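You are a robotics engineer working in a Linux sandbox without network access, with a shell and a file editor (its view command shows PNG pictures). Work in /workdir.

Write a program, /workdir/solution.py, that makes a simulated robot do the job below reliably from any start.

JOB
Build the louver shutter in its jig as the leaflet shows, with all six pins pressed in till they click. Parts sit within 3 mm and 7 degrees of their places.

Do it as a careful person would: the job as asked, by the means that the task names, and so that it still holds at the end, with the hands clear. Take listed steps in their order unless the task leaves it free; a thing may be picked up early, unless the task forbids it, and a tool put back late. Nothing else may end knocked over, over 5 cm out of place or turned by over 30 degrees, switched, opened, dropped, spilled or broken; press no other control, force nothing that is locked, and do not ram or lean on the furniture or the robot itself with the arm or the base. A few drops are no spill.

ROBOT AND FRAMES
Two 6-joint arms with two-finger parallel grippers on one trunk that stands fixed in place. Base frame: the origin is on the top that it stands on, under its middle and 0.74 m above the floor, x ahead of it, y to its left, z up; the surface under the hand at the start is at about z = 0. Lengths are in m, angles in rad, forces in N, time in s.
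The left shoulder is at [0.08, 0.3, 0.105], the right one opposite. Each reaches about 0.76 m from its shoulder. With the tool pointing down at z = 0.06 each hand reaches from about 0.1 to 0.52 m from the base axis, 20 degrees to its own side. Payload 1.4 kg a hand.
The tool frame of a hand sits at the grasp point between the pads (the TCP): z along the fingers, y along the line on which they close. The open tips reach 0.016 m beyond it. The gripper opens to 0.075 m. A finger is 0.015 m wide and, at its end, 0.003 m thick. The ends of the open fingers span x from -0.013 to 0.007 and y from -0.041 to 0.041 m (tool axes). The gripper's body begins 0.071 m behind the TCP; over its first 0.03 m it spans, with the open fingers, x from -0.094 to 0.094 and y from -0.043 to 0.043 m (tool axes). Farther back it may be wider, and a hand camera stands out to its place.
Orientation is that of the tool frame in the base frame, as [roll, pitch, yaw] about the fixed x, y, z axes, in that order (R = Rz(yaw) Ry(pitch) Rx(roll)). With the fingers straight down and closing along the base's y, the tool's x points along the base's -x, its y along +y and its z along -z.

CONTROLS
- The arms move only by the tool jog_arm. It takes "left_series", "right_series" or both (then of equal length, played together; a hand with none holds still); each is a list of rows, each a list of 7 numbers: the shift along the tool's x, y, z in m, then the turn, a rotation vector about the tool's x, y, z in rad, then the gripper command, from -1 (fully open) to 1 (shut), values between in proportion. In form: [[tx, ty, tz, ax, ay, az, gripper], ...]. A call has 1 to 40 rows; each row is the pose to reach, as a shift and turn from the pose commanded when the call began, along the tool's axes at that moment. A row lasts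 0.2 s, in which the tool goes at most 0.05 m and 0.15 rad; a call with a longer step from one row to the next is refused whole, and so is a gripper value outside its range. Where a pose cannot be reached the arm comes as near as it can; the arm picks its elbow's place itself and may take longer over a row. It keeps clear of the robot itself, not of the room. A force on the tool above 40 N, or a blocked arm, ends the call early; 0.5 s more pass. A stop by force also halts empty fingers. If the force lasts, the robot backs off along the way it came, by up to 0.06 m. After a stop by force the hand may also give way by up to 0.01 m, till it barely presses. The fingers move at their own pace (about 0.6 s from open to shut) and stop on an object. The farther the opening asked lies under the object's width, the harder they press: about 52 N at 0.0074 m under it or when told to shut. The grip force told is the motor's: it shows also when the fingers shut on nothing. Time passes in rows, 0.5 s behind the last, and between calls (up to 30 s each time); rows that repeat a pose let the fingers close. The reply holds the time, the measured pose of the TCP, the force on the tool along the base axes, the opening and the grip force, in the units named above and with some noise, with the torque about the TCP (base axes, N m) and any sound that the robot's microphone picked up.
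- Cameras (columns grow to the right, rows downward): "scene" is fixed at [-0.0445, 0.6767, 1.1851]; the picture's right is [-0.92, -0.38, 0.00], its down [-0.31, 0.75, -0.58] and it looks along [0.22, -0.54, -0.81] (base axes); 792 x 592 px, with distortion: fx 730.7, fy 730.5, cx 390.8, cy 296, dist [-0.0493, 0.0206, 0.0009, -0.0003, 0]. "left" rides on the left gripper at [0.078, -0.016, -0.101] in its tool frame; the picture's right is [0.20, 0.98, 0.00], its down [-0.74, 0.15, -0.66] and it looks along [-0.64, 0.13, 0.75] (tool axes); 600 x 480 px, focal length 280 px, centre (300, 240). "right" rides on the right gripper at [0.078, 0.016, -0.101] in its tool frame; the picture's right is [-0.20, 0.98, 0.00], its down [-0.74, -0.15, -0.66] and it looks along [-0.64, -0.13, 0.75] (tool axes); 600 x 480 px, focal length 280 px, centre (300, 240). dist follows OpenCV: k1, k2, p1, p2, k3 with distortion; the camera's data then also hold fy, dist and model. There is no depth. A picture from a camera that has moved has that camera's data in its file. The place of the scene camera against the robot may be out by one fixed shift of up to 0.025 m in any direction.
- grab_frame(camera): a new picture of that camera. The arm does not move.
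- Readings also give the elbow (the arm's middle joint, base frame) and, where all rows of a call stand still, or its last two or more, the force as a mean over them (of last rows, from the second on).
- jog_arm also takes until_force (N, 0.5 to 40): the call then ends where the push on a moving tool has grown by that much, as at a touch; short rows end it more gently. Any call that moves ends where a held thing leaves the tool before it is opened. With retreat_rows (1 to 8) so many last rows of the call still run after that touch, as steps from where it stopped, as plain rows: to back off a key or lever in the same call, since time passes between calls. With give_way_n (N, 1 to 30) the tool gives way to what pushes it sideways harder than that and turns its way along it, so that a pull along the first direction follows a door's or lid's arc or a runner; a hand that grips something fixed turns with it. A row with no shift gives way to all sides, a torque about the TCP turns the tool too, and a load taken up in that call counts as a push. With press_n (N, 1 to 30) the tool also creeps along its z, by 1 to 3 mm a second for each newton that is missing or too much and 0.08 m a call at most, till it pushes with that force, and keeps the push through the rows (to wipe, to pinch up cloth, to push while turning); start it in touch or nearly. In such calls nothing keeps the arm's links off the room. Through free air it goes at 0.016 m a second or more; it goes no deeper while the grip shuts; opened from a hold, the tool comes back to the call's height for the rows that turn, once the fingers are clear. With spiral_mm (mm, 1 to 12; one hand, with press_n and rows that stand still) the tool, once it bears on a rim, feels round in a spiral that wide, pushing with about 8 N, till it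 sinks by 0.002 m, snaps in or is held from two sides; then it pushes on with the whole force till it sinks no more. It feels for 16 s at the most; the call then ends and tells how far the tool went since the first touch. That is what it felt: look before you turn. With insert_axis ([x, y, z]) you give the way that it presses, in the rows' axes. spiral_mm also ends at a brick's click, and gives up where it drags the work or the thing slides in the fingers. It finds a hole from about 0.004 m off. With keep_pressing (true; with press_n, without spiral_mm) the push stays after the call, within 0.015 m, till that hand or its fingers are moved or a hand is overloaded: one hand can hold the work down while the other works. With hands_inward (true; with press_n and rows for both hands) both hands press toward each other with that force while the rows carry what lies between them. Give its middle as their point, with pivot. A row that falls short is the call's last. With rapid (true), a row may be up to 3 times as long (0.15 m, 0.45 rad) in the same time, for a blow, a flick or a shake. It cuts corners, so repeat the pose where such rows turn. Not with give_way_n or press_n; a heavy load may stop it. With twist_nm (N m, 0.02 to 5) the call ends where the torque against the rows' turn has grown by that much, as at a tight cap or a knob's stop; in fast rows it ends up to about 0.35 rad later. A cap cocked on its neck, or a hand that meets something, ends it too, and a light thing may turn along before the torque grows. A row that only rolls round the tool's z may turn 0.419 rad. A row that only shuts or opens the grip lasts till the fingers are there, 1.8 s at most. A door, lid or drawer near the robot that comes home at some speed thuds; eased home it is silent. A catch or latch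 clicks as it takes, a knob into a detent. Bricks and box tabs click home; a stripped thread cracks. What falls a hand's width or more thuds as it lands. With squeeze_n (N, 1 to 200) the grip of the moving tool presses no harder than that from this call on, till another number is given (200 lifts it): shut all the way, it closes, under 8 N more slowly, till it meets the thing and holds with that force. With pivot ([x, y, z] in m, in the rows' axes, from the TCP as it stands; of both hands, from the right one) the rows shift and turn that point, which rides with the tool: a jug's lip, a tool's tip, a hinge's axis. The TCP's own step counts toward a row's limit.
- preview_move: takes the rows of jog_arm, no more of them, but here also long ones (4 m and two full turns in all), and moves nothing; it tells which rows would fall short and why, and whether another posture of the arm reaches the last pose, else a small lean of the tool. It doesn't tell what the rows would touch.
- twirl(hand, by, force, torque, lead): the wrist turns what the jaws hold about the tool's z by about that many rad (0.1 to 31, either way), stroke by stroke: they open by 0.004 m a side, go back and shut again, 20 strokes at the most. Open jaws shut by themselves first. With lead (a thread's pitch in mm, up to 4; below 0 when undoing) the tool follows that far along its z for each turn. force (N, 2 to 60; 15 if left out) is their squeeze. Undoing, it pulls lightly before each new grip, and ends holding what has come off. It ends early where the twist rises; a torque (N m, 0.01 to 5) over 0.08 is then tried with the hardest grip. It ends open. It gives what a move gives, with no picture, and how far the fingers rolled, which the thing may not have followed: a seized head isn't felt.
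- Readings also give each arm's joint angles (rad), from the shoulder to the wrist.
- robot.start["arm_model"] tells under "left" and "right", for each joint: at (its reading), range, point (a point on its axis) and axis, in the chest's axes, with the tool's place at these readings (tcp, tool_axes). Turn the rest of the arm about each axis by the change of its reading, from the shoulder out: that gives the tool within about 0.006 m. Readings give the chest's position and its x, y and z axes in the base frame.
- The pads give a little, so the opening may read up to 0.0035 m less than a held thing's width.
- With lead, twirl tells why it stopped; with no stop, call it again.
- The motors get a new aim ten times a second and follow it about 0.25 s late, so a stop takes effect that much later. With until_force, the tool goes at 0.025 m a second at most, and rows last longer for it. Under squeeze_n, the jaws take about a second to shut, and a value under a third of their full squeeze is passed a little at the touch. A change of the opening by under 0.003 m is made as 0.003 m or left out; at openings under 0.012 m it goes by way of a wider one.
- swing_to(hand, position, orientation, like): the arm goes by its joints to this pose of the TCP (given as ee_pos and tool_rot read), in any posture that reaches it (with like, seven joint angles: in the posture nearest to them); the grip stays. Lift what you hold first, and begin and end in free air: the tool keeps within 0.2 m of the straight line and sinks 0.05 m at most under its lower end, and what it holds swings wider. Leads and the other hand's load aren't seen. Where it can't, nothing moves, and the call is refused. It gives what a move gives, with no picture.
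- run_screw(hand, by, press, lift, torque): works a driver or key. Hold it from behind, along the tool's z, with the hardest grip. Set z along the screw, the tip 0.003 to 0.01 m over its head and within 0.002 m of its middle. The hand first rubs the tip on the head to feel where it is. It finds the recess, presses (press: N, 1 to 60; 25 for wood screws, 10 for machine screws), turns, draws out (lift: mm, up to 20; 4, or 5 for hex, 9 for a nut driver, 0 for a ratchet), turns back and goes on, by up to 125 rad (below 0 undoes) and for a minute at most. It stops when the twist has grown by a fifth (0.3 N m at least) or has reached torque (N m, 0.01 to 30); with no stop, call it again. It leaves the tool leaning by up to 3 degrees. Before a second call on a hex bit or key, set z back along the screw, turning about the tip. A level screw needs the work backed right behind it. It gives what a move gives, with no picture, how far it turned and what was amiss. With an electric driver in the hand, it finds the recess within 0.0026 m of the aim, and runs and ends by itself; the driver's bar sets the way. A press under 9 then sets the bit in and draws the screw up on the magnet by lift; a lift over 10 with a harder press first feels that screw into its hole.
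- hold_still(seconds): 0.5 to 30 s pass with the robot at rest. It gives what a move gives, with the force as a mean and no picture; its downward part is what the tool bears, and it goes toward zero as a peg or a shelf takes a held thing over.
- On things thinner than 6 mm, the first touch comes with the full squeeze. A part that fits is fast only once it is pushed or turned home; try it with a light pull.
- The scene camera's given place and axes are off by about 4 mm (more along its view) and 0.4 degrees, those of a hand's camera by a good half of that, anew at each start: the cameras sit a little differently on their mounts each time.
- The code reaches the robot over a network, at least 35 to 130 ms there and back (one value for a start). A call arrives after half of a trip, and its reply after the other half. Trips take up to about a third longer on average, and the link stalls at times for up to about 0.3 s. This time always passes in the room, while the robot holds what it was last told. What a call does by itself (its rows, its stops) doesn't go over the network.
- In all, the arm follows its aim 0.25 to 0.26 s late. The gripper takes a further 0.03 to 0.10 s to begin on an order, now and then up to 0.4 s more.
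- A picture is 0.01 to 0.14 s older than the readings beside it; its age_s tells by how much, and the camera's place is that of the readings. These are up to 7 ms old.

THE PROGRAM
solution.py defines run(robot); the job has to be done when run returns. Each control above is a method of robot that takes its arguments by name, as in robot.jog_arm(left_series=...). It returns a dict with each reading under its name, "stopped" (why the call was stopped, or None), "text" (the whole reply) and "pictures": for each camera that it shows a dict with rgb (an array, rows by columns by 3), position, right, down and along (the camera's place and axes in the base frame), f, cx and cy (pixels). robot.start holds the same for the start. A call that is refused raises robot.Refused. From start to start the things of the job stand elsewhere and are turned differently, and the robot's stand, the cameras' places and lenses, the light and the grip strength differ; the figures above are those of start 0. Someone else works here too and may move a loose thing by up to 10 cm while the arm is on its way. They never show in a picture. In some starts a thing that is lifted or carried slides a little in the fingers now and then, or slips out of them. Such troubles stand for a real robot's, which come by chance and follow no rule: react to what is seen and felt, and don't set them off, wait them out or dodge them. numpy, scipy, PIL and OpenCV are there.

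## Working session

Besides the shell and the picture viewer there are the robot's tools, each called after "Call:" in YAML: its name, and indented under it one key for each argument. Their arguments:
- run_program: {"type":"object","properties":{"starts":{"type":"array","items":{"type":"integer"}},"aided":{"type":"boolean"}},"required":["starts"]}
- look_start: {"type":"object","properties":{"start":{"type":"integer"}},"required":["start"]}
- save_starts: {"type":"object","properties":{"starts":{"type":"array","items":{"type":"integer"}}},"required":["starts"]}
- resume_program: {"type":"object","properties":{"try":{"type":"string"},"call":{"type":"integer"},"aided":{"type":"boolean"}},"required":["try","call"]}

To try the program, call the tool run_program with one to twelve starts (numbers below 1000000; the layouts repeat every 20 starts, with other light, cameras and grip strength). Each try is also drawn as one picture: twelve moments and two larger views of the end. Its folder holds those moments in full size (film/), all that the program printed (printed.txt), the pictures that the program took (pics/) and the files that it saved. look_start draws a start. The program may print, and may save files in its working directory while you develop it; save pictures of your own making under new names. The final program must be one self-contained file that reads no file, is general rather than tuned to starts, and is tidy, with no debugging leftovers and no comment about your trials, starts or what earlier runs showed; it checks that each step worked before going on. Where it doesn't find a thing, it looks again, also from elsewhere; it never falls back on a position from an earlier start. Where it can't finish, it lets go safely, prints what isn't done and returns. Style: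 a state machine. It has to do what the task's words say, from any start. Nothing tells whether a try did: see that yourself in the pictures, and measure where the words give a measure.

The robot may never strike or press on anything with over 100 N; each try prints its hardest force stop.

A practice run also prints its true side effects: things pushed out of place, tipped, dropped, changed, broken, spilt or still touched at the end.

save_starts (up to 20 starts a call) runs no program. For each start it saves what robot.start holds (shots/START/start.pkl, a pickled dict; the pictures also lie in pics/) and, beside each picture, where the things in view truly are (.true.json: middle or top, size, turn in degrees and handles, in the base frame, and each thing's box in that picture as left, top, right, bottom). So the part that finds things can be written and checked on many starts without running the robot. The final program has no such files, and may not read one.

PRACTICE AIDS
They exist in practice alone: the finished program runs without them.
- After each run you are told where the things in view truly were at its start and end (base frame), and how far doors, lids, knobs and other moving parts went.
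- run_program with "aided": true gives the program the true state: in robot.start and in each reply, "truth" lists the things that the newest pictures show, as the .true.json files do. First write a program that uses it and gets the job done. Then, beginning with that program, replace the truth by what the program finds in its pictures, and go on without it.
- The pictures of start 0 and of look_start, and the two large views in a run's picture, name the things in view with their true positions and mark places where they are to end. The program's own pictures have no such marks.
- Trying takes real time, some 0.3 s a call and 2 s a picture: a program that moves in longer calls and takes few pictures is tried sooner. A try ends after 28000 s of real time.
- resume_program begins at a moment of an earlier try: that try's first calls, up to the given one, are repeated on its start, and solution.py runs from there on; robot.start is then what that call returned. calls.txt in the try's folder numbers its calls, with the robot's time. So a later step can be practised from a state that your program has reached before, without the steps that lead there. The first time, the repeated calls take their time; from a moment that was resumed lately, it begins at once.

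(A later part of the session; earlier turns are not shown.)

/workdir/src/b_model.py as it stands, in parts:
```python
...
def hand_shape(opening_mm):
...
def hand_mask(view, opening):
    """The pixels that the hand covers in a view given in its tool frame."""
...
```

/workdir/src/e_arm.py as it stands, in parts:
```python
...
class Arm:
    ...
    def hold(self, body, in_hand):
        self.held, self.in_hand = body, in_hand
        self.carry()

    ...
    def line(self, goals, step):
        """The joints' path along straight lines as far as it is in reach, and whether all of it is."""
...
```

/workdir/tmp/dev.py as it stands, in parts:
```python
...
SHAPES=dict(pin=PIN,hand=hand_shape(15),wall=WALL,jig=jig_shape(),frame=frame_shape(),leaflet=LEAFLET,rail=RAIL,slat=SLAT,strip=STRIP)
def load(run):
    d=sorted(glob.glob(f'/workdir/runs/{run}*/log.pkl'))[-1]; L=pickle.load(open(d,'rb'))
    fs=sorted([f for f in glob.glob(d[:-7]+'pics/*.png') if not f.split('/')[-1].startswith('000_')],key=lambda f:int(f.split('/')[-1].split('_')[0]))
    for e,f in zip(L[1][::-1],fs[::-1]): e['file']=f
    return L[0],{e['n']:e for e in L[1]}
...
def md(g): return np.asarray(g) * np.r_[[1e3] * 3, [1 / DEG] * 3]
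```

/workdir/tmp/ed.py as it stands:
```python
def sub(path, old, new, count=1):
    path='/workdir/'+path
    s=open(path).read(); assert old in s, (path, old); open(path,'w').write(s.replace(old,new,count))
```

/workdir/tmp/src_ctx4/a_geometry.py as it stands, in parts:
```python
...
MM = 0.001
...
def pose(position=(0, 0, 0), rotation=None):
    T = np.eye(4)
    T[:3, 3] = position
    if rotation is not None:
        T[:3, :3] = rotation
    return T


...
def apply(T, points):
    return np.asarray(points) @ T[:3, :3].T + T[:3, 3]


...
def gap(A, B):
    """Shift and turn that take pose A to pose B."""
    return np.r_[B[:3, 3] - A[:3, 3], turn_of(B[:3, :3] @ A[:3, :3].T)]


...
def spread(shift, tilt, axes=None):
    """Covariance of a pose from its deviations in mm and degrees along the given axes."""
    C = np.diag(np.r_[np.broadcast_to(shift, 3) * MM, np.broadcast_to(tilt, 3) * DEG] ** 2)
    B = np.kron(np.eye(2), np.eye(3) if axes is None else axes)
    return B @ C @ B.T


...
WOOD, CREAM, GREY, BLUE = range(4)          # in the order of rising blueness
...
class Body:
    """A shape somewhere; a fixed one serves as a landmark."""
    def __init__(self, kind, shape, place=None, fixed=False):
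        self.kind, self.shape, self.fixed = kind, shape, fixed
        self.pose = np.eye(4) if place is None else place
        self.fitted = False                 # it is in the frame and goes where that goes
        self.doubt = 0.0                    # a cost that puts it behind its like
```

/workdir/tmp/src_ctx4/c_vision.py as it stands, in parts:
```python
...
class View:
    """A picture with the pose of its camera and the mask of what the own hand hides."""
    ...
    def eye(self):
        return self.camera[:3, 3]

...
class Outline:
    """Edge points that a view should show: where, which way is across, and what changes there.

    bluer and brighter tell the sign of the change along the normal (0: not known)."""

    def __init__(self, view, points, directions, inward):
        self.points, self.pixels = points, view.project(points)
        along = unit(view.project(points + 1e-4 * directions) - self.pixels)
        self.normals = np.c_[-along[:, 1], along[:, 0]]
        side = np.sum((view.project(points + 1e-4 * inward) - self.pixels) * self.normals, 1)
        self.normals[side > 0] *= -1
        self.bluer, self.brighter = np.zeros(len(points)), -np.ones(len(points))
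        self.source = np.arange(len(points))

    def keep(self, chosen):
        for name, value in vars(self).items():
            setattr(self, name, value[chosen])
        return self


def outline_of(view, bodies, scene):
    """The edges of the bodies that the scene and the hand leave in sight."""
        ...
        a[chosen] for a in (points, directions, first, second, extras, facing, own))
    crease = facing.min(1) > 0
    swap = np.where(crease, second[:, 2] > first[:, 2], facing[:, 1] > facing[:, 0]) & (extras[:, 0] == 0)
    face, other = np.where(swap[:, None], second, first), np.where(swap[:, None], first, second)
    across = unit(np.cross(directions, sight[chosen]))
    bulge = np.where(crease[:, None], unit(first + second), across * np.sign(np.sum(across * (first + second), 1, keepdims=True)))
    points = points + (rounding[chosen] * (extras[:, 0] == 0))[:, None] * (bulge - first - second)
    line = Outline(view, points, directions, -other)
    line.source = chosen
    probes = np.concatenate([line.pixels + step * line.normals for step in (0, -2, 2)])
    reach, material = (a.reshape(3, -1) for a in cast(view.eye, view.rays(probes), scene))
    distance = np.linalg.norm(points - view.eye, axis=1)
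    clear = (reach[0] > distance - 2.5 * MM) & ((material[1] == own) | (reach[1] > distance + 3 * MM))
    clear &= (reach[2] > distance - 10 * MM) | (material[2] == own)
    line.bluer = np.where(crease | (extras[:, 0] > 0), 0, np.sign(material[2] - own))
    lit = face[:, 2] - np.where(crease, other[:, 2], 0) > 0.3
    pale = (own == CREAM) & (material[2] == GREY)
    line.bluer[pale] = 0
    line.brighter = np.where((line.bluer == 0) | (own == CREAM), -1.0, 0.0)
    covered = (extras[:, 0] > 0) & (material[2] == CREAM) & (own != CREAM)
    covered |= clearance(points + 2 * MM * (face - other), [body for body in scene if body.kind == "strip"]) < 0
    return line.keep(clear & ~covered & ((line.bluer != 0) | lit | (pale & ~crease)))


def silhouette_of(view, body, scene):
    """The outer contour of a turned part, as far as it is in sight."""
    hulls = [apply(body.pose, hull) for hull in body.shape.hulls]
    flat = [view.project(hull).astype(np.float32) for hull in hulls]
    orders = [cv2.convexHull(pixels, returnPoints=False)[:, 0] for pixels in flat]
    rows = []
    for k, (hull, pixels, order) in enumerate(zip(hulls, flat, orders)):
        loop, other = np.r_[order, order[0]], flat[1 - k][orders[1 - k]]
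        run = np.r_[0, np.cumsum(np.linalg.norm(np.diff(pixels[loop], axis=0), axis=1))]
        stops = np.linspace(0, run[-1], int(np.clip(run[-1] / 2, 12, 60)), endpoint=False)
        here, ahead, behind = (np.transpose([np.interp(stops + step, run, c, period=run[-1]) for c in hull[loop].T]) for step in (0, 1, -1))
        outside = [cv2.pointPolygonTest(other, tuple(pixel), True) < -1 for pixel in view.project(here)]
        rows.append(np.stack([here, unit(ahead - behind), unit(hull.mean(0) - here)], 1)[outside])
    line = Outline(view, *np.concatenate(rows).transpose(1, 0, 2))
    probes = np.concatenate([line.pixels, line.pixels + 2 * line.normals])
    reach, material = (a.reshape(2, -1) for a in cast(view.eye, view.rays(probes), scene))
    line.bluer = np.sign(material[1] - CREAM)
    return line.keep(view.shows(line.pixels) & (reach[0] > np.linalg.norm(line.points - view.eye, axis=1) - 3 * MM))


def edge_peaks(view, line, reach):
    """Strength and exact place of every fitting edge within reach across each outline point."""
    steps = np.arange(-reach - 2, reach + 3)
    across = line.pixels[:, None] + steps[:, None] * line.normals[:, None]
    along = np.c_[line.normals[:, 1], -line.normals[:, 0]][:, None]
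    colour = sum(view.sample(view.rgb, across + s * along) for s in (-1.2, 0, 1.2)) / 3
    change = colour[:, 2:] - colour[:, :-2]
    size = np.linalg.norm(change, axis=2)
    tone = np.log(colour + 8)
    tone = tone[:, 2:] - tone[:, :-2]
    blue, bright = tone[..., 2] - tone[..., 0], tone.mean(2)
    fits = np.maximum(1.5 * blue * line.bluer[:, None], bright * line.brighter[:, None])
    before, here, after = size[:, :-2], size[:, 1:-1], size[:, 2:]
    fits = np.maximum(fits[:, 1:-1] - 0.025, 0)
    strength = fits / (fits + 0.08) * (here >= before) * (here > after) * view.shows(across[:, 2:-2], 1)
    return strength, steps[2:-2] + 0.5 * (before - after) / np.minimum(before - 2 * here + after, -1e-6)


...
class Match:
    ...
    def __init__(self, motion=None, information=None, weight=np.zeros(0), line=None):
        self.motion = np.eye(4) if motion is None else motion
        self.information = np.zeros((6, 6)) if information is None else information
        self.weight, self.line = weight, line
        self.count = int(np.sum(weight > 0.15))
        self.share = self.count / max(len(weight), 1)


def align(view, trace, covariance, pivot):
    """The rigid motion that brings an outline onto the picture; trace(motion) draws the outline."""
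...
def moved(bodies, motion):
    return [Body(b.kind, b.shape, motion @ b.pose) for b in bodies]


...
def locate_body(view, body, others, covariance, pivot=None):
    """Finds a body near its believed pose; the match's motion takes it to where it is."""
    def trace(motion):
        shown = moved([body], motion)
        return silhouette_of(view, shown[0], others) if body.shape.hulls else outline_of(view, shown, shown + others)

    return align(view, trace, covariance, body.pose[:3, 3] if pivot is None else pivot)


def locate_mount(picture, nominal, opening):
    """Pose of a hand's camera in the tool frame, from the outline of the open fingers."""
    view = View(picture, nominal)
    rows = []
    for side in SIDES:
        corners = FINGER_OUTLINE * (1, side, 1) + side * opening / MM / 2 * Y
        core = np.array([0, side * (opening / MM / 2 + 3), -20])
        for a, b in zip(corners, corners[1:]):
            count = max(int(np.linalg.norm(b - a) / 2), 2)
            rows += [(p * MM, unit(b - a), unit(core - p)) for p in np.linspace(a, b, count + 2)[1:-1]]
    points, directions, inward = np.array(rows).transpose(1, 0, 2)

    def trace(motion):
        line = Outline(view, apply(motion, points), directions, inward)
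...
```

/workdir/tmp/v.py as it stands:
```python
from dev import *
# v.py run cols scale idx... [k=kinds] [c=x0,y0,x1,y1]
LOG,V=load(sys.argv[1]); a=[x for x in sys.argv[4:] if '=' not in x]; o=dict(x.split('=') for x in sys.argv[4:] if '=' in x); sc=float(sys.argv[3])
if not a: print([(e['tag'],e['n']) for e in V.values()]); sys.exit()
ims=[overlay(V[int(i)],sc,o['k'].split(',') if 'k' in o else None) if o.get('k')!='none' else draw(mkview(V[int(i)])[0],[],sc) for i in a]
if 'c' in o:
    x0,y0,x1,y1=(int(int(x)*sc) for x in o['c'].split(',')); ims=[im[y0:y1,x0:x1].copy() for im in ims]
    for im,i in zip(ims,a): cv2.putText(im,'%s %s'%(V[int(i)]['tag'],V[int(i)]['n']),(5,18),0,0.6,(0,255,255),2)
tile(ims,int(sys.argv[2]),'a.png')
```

View /workdir/tmp/a.png

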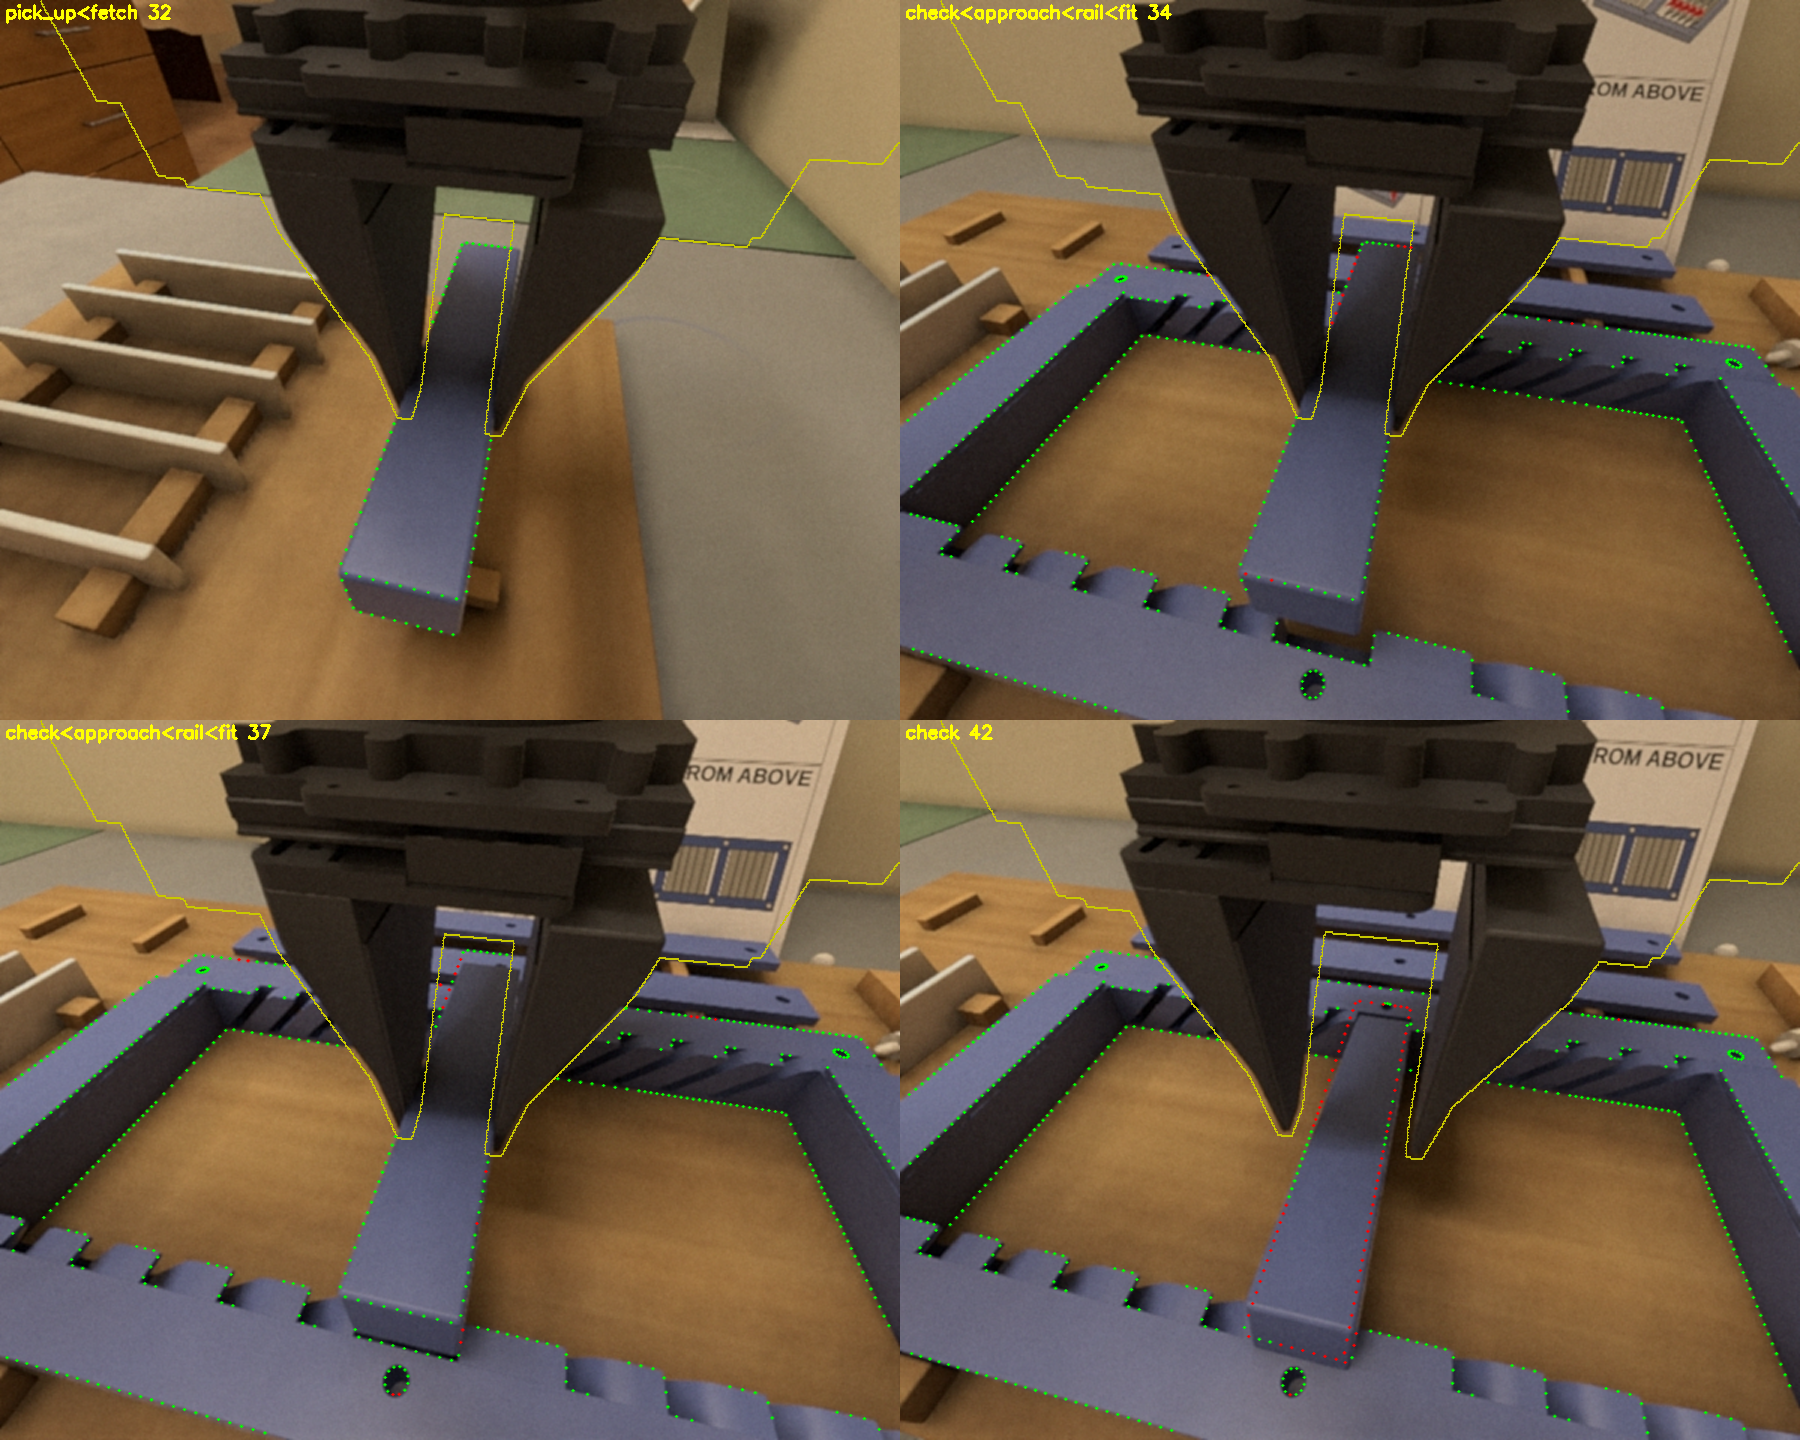

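```bash
cd /workdir/tmp && export OMP_NUM_THREADS=1 && grep -v "orient ok" ../runs/020_start4/log.txt | awk '$1>=60 && $1<=83' | cut -c1-140; python v.py 020_start4 0 0; python v.py 020_start4 3 1 70 74 77 82 104 114 k=slat,frame
```

```text
60    r hand_over<hand_over orient FAILED 0 0.00 [0.0 0.0 0.0 0.0 0.0 0.0]
60    r hand_over<hand_over orient FAILED 0 0.00 [0.0 0.0 0.0 0.0 0.0 0.0]
60       slat at [-28.8 18.6 206.1] ok 65 0.71 [0.5 -0.2 0.6 -0.4 0.2 0.5]
61    r settle<hand_over<hand_over<r miss [0.1 -0.3 0.7 0.2 0.0 0.1] F [-0.4 -0.4 0.8] 0.022
62       slat at [-28.7 18.6 206.1] ok 70 0.67 [0.0 -0.0 0.1 0.0 -0.1 0.1]
63    r hand_over<hand_over miss [0.2 -1.0 0.5 0.2 0.0 0.2] F [-2.0 -1.5 0.2] 0.022
68 ROUTE t=154 cpu=7 slat 1 
68 FIT t=154 cpu=7 slat 1 
70       slat held ok 34 0.87 [-0.0 0.1 0.0 -0.1 -0.1 0.1]
71    r settle<approach<slat<fit miss [-1.1 -1.0 -0.3 -0.1 0.1 0.4] F [-2.6 -1.7 -0.5] 0.004
72    r settle<approach<slat<fit miss [-0.3 -0.9 -0.8 -0.2 0.1 0.1] F [3.0 1.9 0.3] 0.004
73    r settle<approach<slat<fit miss [-0.3 -0.1 -0.3 -0.0 -0.0 -0.0] F [0.0 -1.1 -0.5] 0.004
74       slat held FAILED 23 0.59 [-0.0 0.0 0.0 0.0 -0.1 0.1]
74       slat held ok 35 0.90 [-4.2 -0.3 3.7 0.4 -2.8 -0.0]
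75    r push<slat<fit miss [0.0 1.3 2.7 0.5 0.3 0.1] F [-1.8 -2.0 -1.5] 0.004
76    r push<slat<fit miss [0.3 2.5 4.4 1.1 0.5 -0.2] F [4.1 2.4 2.2] 0.004
77       slat held ok 31 0.82 [-0.5 0.1 0.7 0.1 -0.1 -0.0]
78    r push<slat<fit miss [-2.6 0.8 10.9 1.4 2.4 0.1] F [2.6 -1.7 5.5] 0.004
80 CHECK t=192 cpu=7 slat 1 
82       slat at [-1.5 137.3 31.7] FAILED 27 0.42 [0.0 -1.6 1.5 0.1 -0.6 3.3]
82   OFF slat 1 [-1.4 3.4 2.7 0.6 0.7 -0.7]
82 CHOOSE t=195 cpu=7 slat 1 
82 FETCH t=195 cpu=8 slat 2 
82   plan left sides 0.00 [0.0 290.0 27.5] [0.00 0.00 -1.00]
[('calibrate', 2), ('calibrate', 4), ('calibrate', 6), ('calibrate', 8), ('calibrate', 10), ('calibrate', 12), ('calibrate', 15), ('calibrate', 17), ('calibrate', 19), ('calibrate', 21), ('calibrate', 23), ('calibrate', 25), ('sight<pick_up<fetch', 28), ('pick_up<fetch', 32), ('check<approach<rail<fit', 34), ('check<approach<rail<fit', 37), ('check', 42), ('sight<pick_up<fetch', 44), ('pick_up<fetch', 48), ('hand_over<hand_over', 50), ('hand_over<hand_over', 52), ('hand_over<hand_over', 54), ('hand_over<hand_over', 58), ('hand_over<hand_over', 60), ('hand_over<hand_over', 62), ('check<approach<slat<fit', 70), ('check<approach<slat<fit', 74), ('check<slat<fit', 77), ('check', 82), ('sight<pick_up<fetch', 85), ('pick_up<fetch', 89), ('hand_over<hand_over', 91), ('hand_over<hand_over', 93), ('hand_over<hand_over', 96), ('check<approach<slat<fit', 104), ('check<approach<slat<fit', 106), ('check<slat<fit', 109), ('check', 114), ('sight<pick_up<fetch', 117), ('pick_up<fetch', 121), ('hand_over<hand_over', 123)]
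```

View /workdir/tmp/a.png

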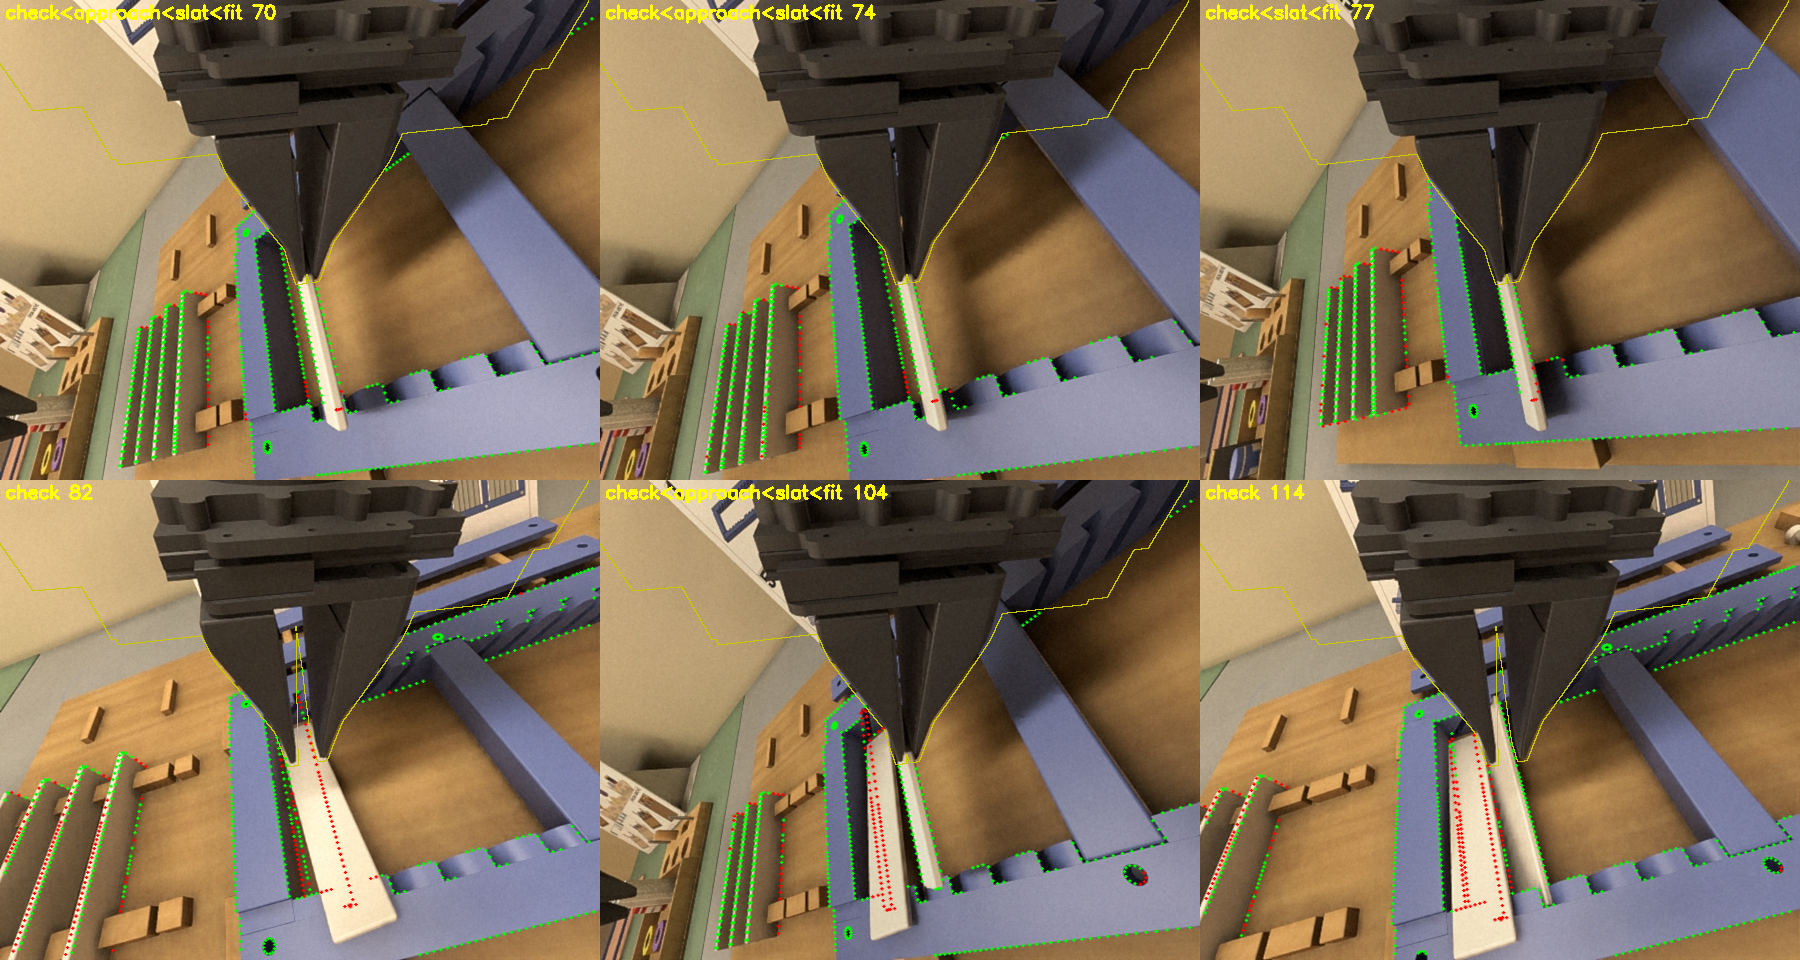

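```bash
cd /workdir/tmp && export OMP_NUM_THREADS=1 && grep -v "orient ok" ../runs/020_start4/log.txt | awk '$1>=44 && $1<=58' | cut -c1-140; python v.py 020_start4 3 1 44 48 50 58 60 62 k=slat
```

```text
44       slat at [-0.5 250.0 27.6] ok 105 0.97 [-0.5 -0.0 0.1 -0.1 -0.1 0.1]
45    l pick_up<fetch miss [-0.3 0.1 -0.0 0.0 -0.0 0.1] F [-3.2 0.1 -0.5] 0.022
48       slat held ok 57 1.00 [-0.2 -0.0 0.0 -0.0 -0.4 -0.0]
48 ROUTE t=95 cpu=6 slat 1 
48 HAND_OVER t=95 cpu=6 slat 1 
48   plan sides 0.28 [-17.7 -88.2 191.4] [0.25 0.95 -0.19]
50    l hand_over<hand_over orient FAILED 11 1.00 [0.0 0.0 0.0 0.0 0.0 0.0]
50    l hand_over<hand_over orient FAILED 10 0.91 [0.0 0.0 0.0 0.0 0.0 0.0]
50       slat held FAILED 21 0.37 [0.1 0.1 -0.1 0.1 0.1 0.0]
50       slat held FAILED 23 0.40 [0.6 0.0 -2.3 0.1 -1.8 0.1]
50       slat held FAILED 23 0.40 [0.6 0.0 -2.3 0.1 -1.9 0.1]
50       slat held FAILED 21 0.37 [0.1 0.1 -0.1 0.1 0.1 0.0]
52       slat at [-16.8 -88.5 191.1] FAILED 35 0.41 [-0.4 -0.0 -0.4 -0.4 0.3 0.5]
53    r settle<hand_over<hand_over<r miss [-0.8 0.3 -0.4 -0.1 0.1 0.1] F [1.4 -0.2 -0.7] 0.022
54       slat at [-16.8 -88.5 191.1] FAILED 48 0.45 [-0.7 -0.8 -0.6 -0.3 0.3 0.4]
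55 RECOVER t=115 cpu=6 slat 1 the right camera does not show the slat in the other hand
55 ROUTE t=115 cpu=6 slat 1 
55 HAND_OVER t=115 cpu=7 slat 1 
55   plan sides 0.28 [-27.0 20.8 201.9] [-0.10 0.99 0.04]
58       slat held FAILED 32 0.56 [-0.8 -0.0 -0.1 0.2 0.1 0.1]
58       slat held FAILED 34 0.61 [-0.2 -0.1 -0.2 0.2 1.3 -0.0]
58       slat held FAILED 34 0.61 [-0.2 -0.1 -0.1 0.2 1.3 -0.0]
58       slat held ok 32 0.56 [-0.8 -0.0 -0.1 0.2 0.1 0.1]
```

View /workdir/tmp/a.png

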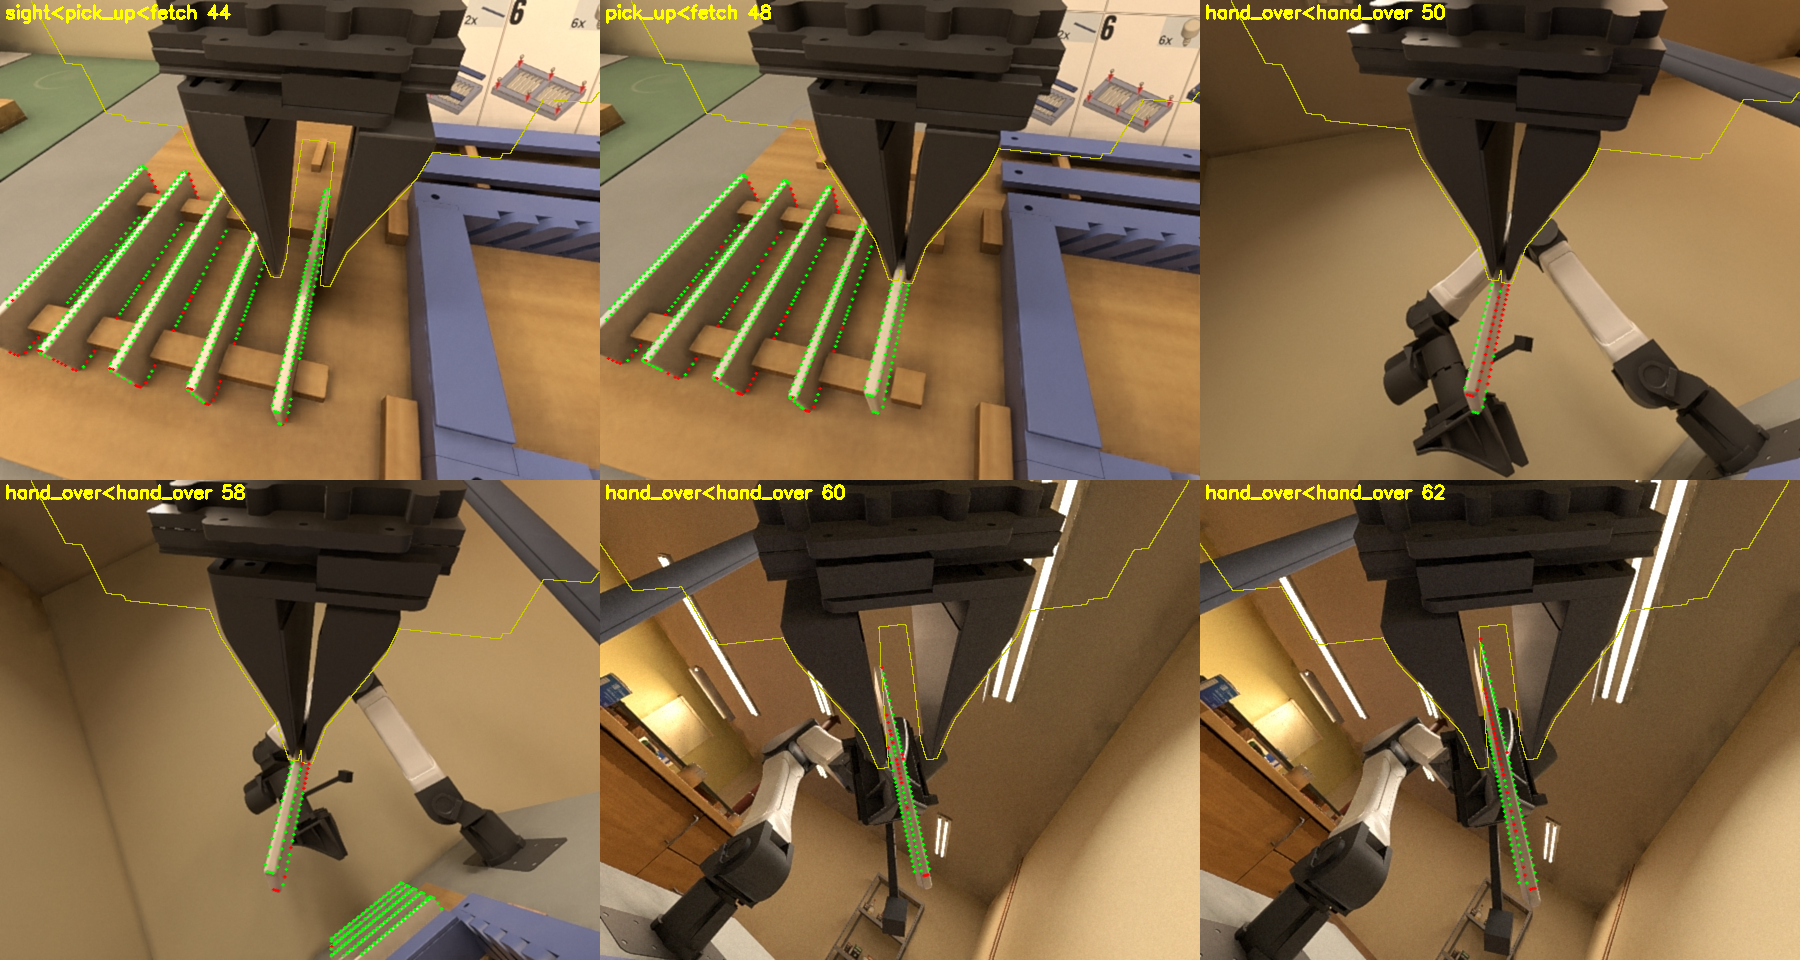

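```bash
cd /workdir/tmp && export OMP_NUM_THREADS=1 && python - <<'EOF'
from ed import sub
sub('src/b_model.py', '''        self.doubt = 0.0  ''', '''        self.aloft = False                  # it is in a hand, lit from any side and with anything behind it
        self.doubt = 0.0  ''')
sub('src/c_vision.py', '''    bluer and brighter tell the sign of the change along the normal (0: not known)."""
''', '''    bluer and brighter tell the sign of the change along the normal (0: not known); where either
    is set, any change will do. The few points on a plank's ends are worth more than the rest."""
''')
sub('src/c_vision.py', '''        self.source = np.arange(len(points))
''', '''        self.either, self.worth = np.zeros(len(points), bool), np.ones(len(points))
''')
sub('src/c_vision.py', '''    line.source = chosen
''', '')
sub('src/c_vision.py', '''    covered = (extras[:, 0] > 0)''', '''    if bodies[0].aloft:
        line.either = crease | (material[2] == own) | (material[2] == GREY) | (reach[2] > 0.35)
    if len(bodies) == 1 and len(bodies[0].shape.boxes) == 1:
        line.worth[np.abs(directions @ bodies[0].pose[:3, 0]) < 0.5] = 3 if own[:1] == CREAM else 1.5
    covered = (extras[:, 0] > 0)''')
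sub('src/c_vision.py', '''((line.bluer != 0) | lit | (pale & ~crease)))''', '''((line.bluer != 0) | lit | (pale & ~crease) | line.either))''')
sub('src/c_vision.py', '''    line.bluer = np.sign(material[1] - CREAM)
''', '''    line.bluer = np.sign(material[1] - CREAM)
    line.either = body.aloft & ((material[1] == CREAM) | (reach[1] > 0.35))
''')
sub('src/c_vision.py', '''    before, here, after = size''', '''    fits[line.either] = np.maximum(1.5 * np.abs(blue), np.abs(bright))[line.either] - 0.01
    before, here, after = size''')
sub('src/c_vision.py', '''        self.share = self.count / max(len(weight), 1)
''', '''        self.share = self.count / max(len(weight), 1)
        self.merit = -np.inf if line is None else line.worth @ (np.minimum(weight / 0.25, 2) - 1)
''')
sub('src/c_vision.py', '''    return [Body(b.kind, b.shape, motion @ b.pose) for b in bodies]
''', '''    copies = [copy(body) for body in bodies]
    for body in copies:
        body.pose = motion @ body.pose
    return copies
''')
sub('src/c_vision.py', '''    """Finds a body near its believed pose; the match's motion takes it to where it is."""
    def trace(motion):
        shown = moved([body], motion)
        return silhouette_of(view, shown[0], others) if body.shape.hulls else outline_of(view, shown, shown + others)

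    return align(view, trace, covariance, body.pose[:3, 3] if pivot is None else pivot)
''', '''    """Finds a body near its believed pose; the match's motion takes it to where it is."""
    def search(start, covariance):
        def trace(motion):
            shown = moved([body], motion @ start)
            return silhouette_of(view, shown[0], others) if body.shape.hulls else outline_of(view, shown, shown + others)

        match = align(view, trace, covariance, apply(start, body.pose[:3, 3] if pivot is None else pivot))
        match.motion = match.motion @ start
        return match

    length = np.r_[body.pose[:3, 0], 0, 0, 0]
    doubt = np.sqrt(length @ covariance @ length)
    if body.shape.hulls or doubt < 3 * MM:
        return search(np.eye(4), covariance)
    # Long edges look alike all along, so places along a plank's length are tried one by one.
    lead = covariance @ length / doubt
    covariance = covariance - np.outer(lead, lead) + np.outer(length, length) * (2.5 * MM) ** 2
    steps = np.linspace(-2.2, 2.2, 1 + 2 * int(np.ceil(2.2 * doubt / 0.006)))
    matches = [search(pose(step * doubt * length[:3]), covariance) for step in steps]
    return matches[np.argmax([match.merit - step ** 2 for match, step in zip(matches, steps)])]
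''')
sub('src/e_arm.py', '''        self.held, self.in_hand = body, in_hand
''', '''        self.held, self.in_hand, body.aloft = body, in_hand, True
''')
EOF
cat > u1.py <<'EOF'
from dev import *
# replays held/taken plank matches: tight against wide
def scene_of(e):
    rgb=cv2.imread(e['file'])[:,:,::-1]
    v=View(dict(rgb=rgb,f=e['f'],cx=300.,cy=240.),e['mount']); v.hidden=hand_mask(v,e['opening']); v.camera=e['camera'].copy()
    S=[]
    for k,p,f in e['scene']:
        if k=='hand' and np.linalg.norm(p[:3,3]-e['tool'][:3,3])<1e-4: continue
        S.append(Body(k,hand_shape(4) if k=='hand' else SHAPES[k],p,f))
    return v,S
if __name__=='__main__':
  ims=[]
  for run in sys.argv[2:]:
    LOG,V=load(run)
    for n,e in V.items():
        if not (e['tag'].startswith(('hand_over','check<','pick_up')) and 'file' in e): continue
        v,S=scene_of(e); T=e['tool']; P=min([b for b in S if b.kind in('slat','rail')],key=lambda b:np.linalg.norm(b.pose[:3,3]-T[:3,3])); P.aloft=True
        O=[b for b in S if b is not P]; held=e['opening']<0.006 or P.kind=='rail'
        if sys.argv[1]!=('held' if held else 'take'): continue
        t=time.time(); R=T[:3,:3]
        if held: ms=[locate_body(v,P,O,spread(*c,R),T[:3,3]) for c in (((1.5,.3,.8),(.3,1,.3)),((9,.3,4),(.3,6,.3)))]
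        else: ms=[locate_body(v,P,O,spread(*c,R)) for c in ((1.5,.7),(6,2))]
        out=''
        for m in ms:
            g=gap(P.pose,m.motion@P.pose); out+=' | %3d %.2f %5.1f %s'%(m.count,m.share,m.merit,' '.join('%5.1f'%x for x in md(np.r_[g[:3]@R,g[3:]@R])))
        print(run[-2:],n,e['tag'][:12].ljust(12),P.kind,out,'%.1fs'%(time.time()-t),'  <<' if ms[1].merit>ms[0].merit+6 else '')
EOF
python u1.py held 020_start4 020_start10 020_start7 2>&1 | cut -c1-170
```

```text
Traceback (most recent call last):
  File "/workdir/tmp/u1.py", line 25, in <module>
    g=gap(P.pose,m.motion@P.pose); out+=' | %3d %.2f %5.1f %s'%(m.count,m.share,m.merit,' '.join('%5.1f'%x for x in md(np.r_[g[:3]@R,g[3:]@R])))
                                                                                ^^^^^^^
AttributeError: 'Match' object has no attribute 'merit'Traceback (most recent call last):
  File "<stdin>", line 2, in <module>
  File "/workdir/tmp/ed.py", line 3, in sub
    s=open(path).read(); assert old in s, (path, old); open(path,'w').write(s.replace(old,new,count))
                                ^^^^^^^^
AssertionError: ('/workdir/src/b_model.py', '        self.doubt = 0.0  ')
```

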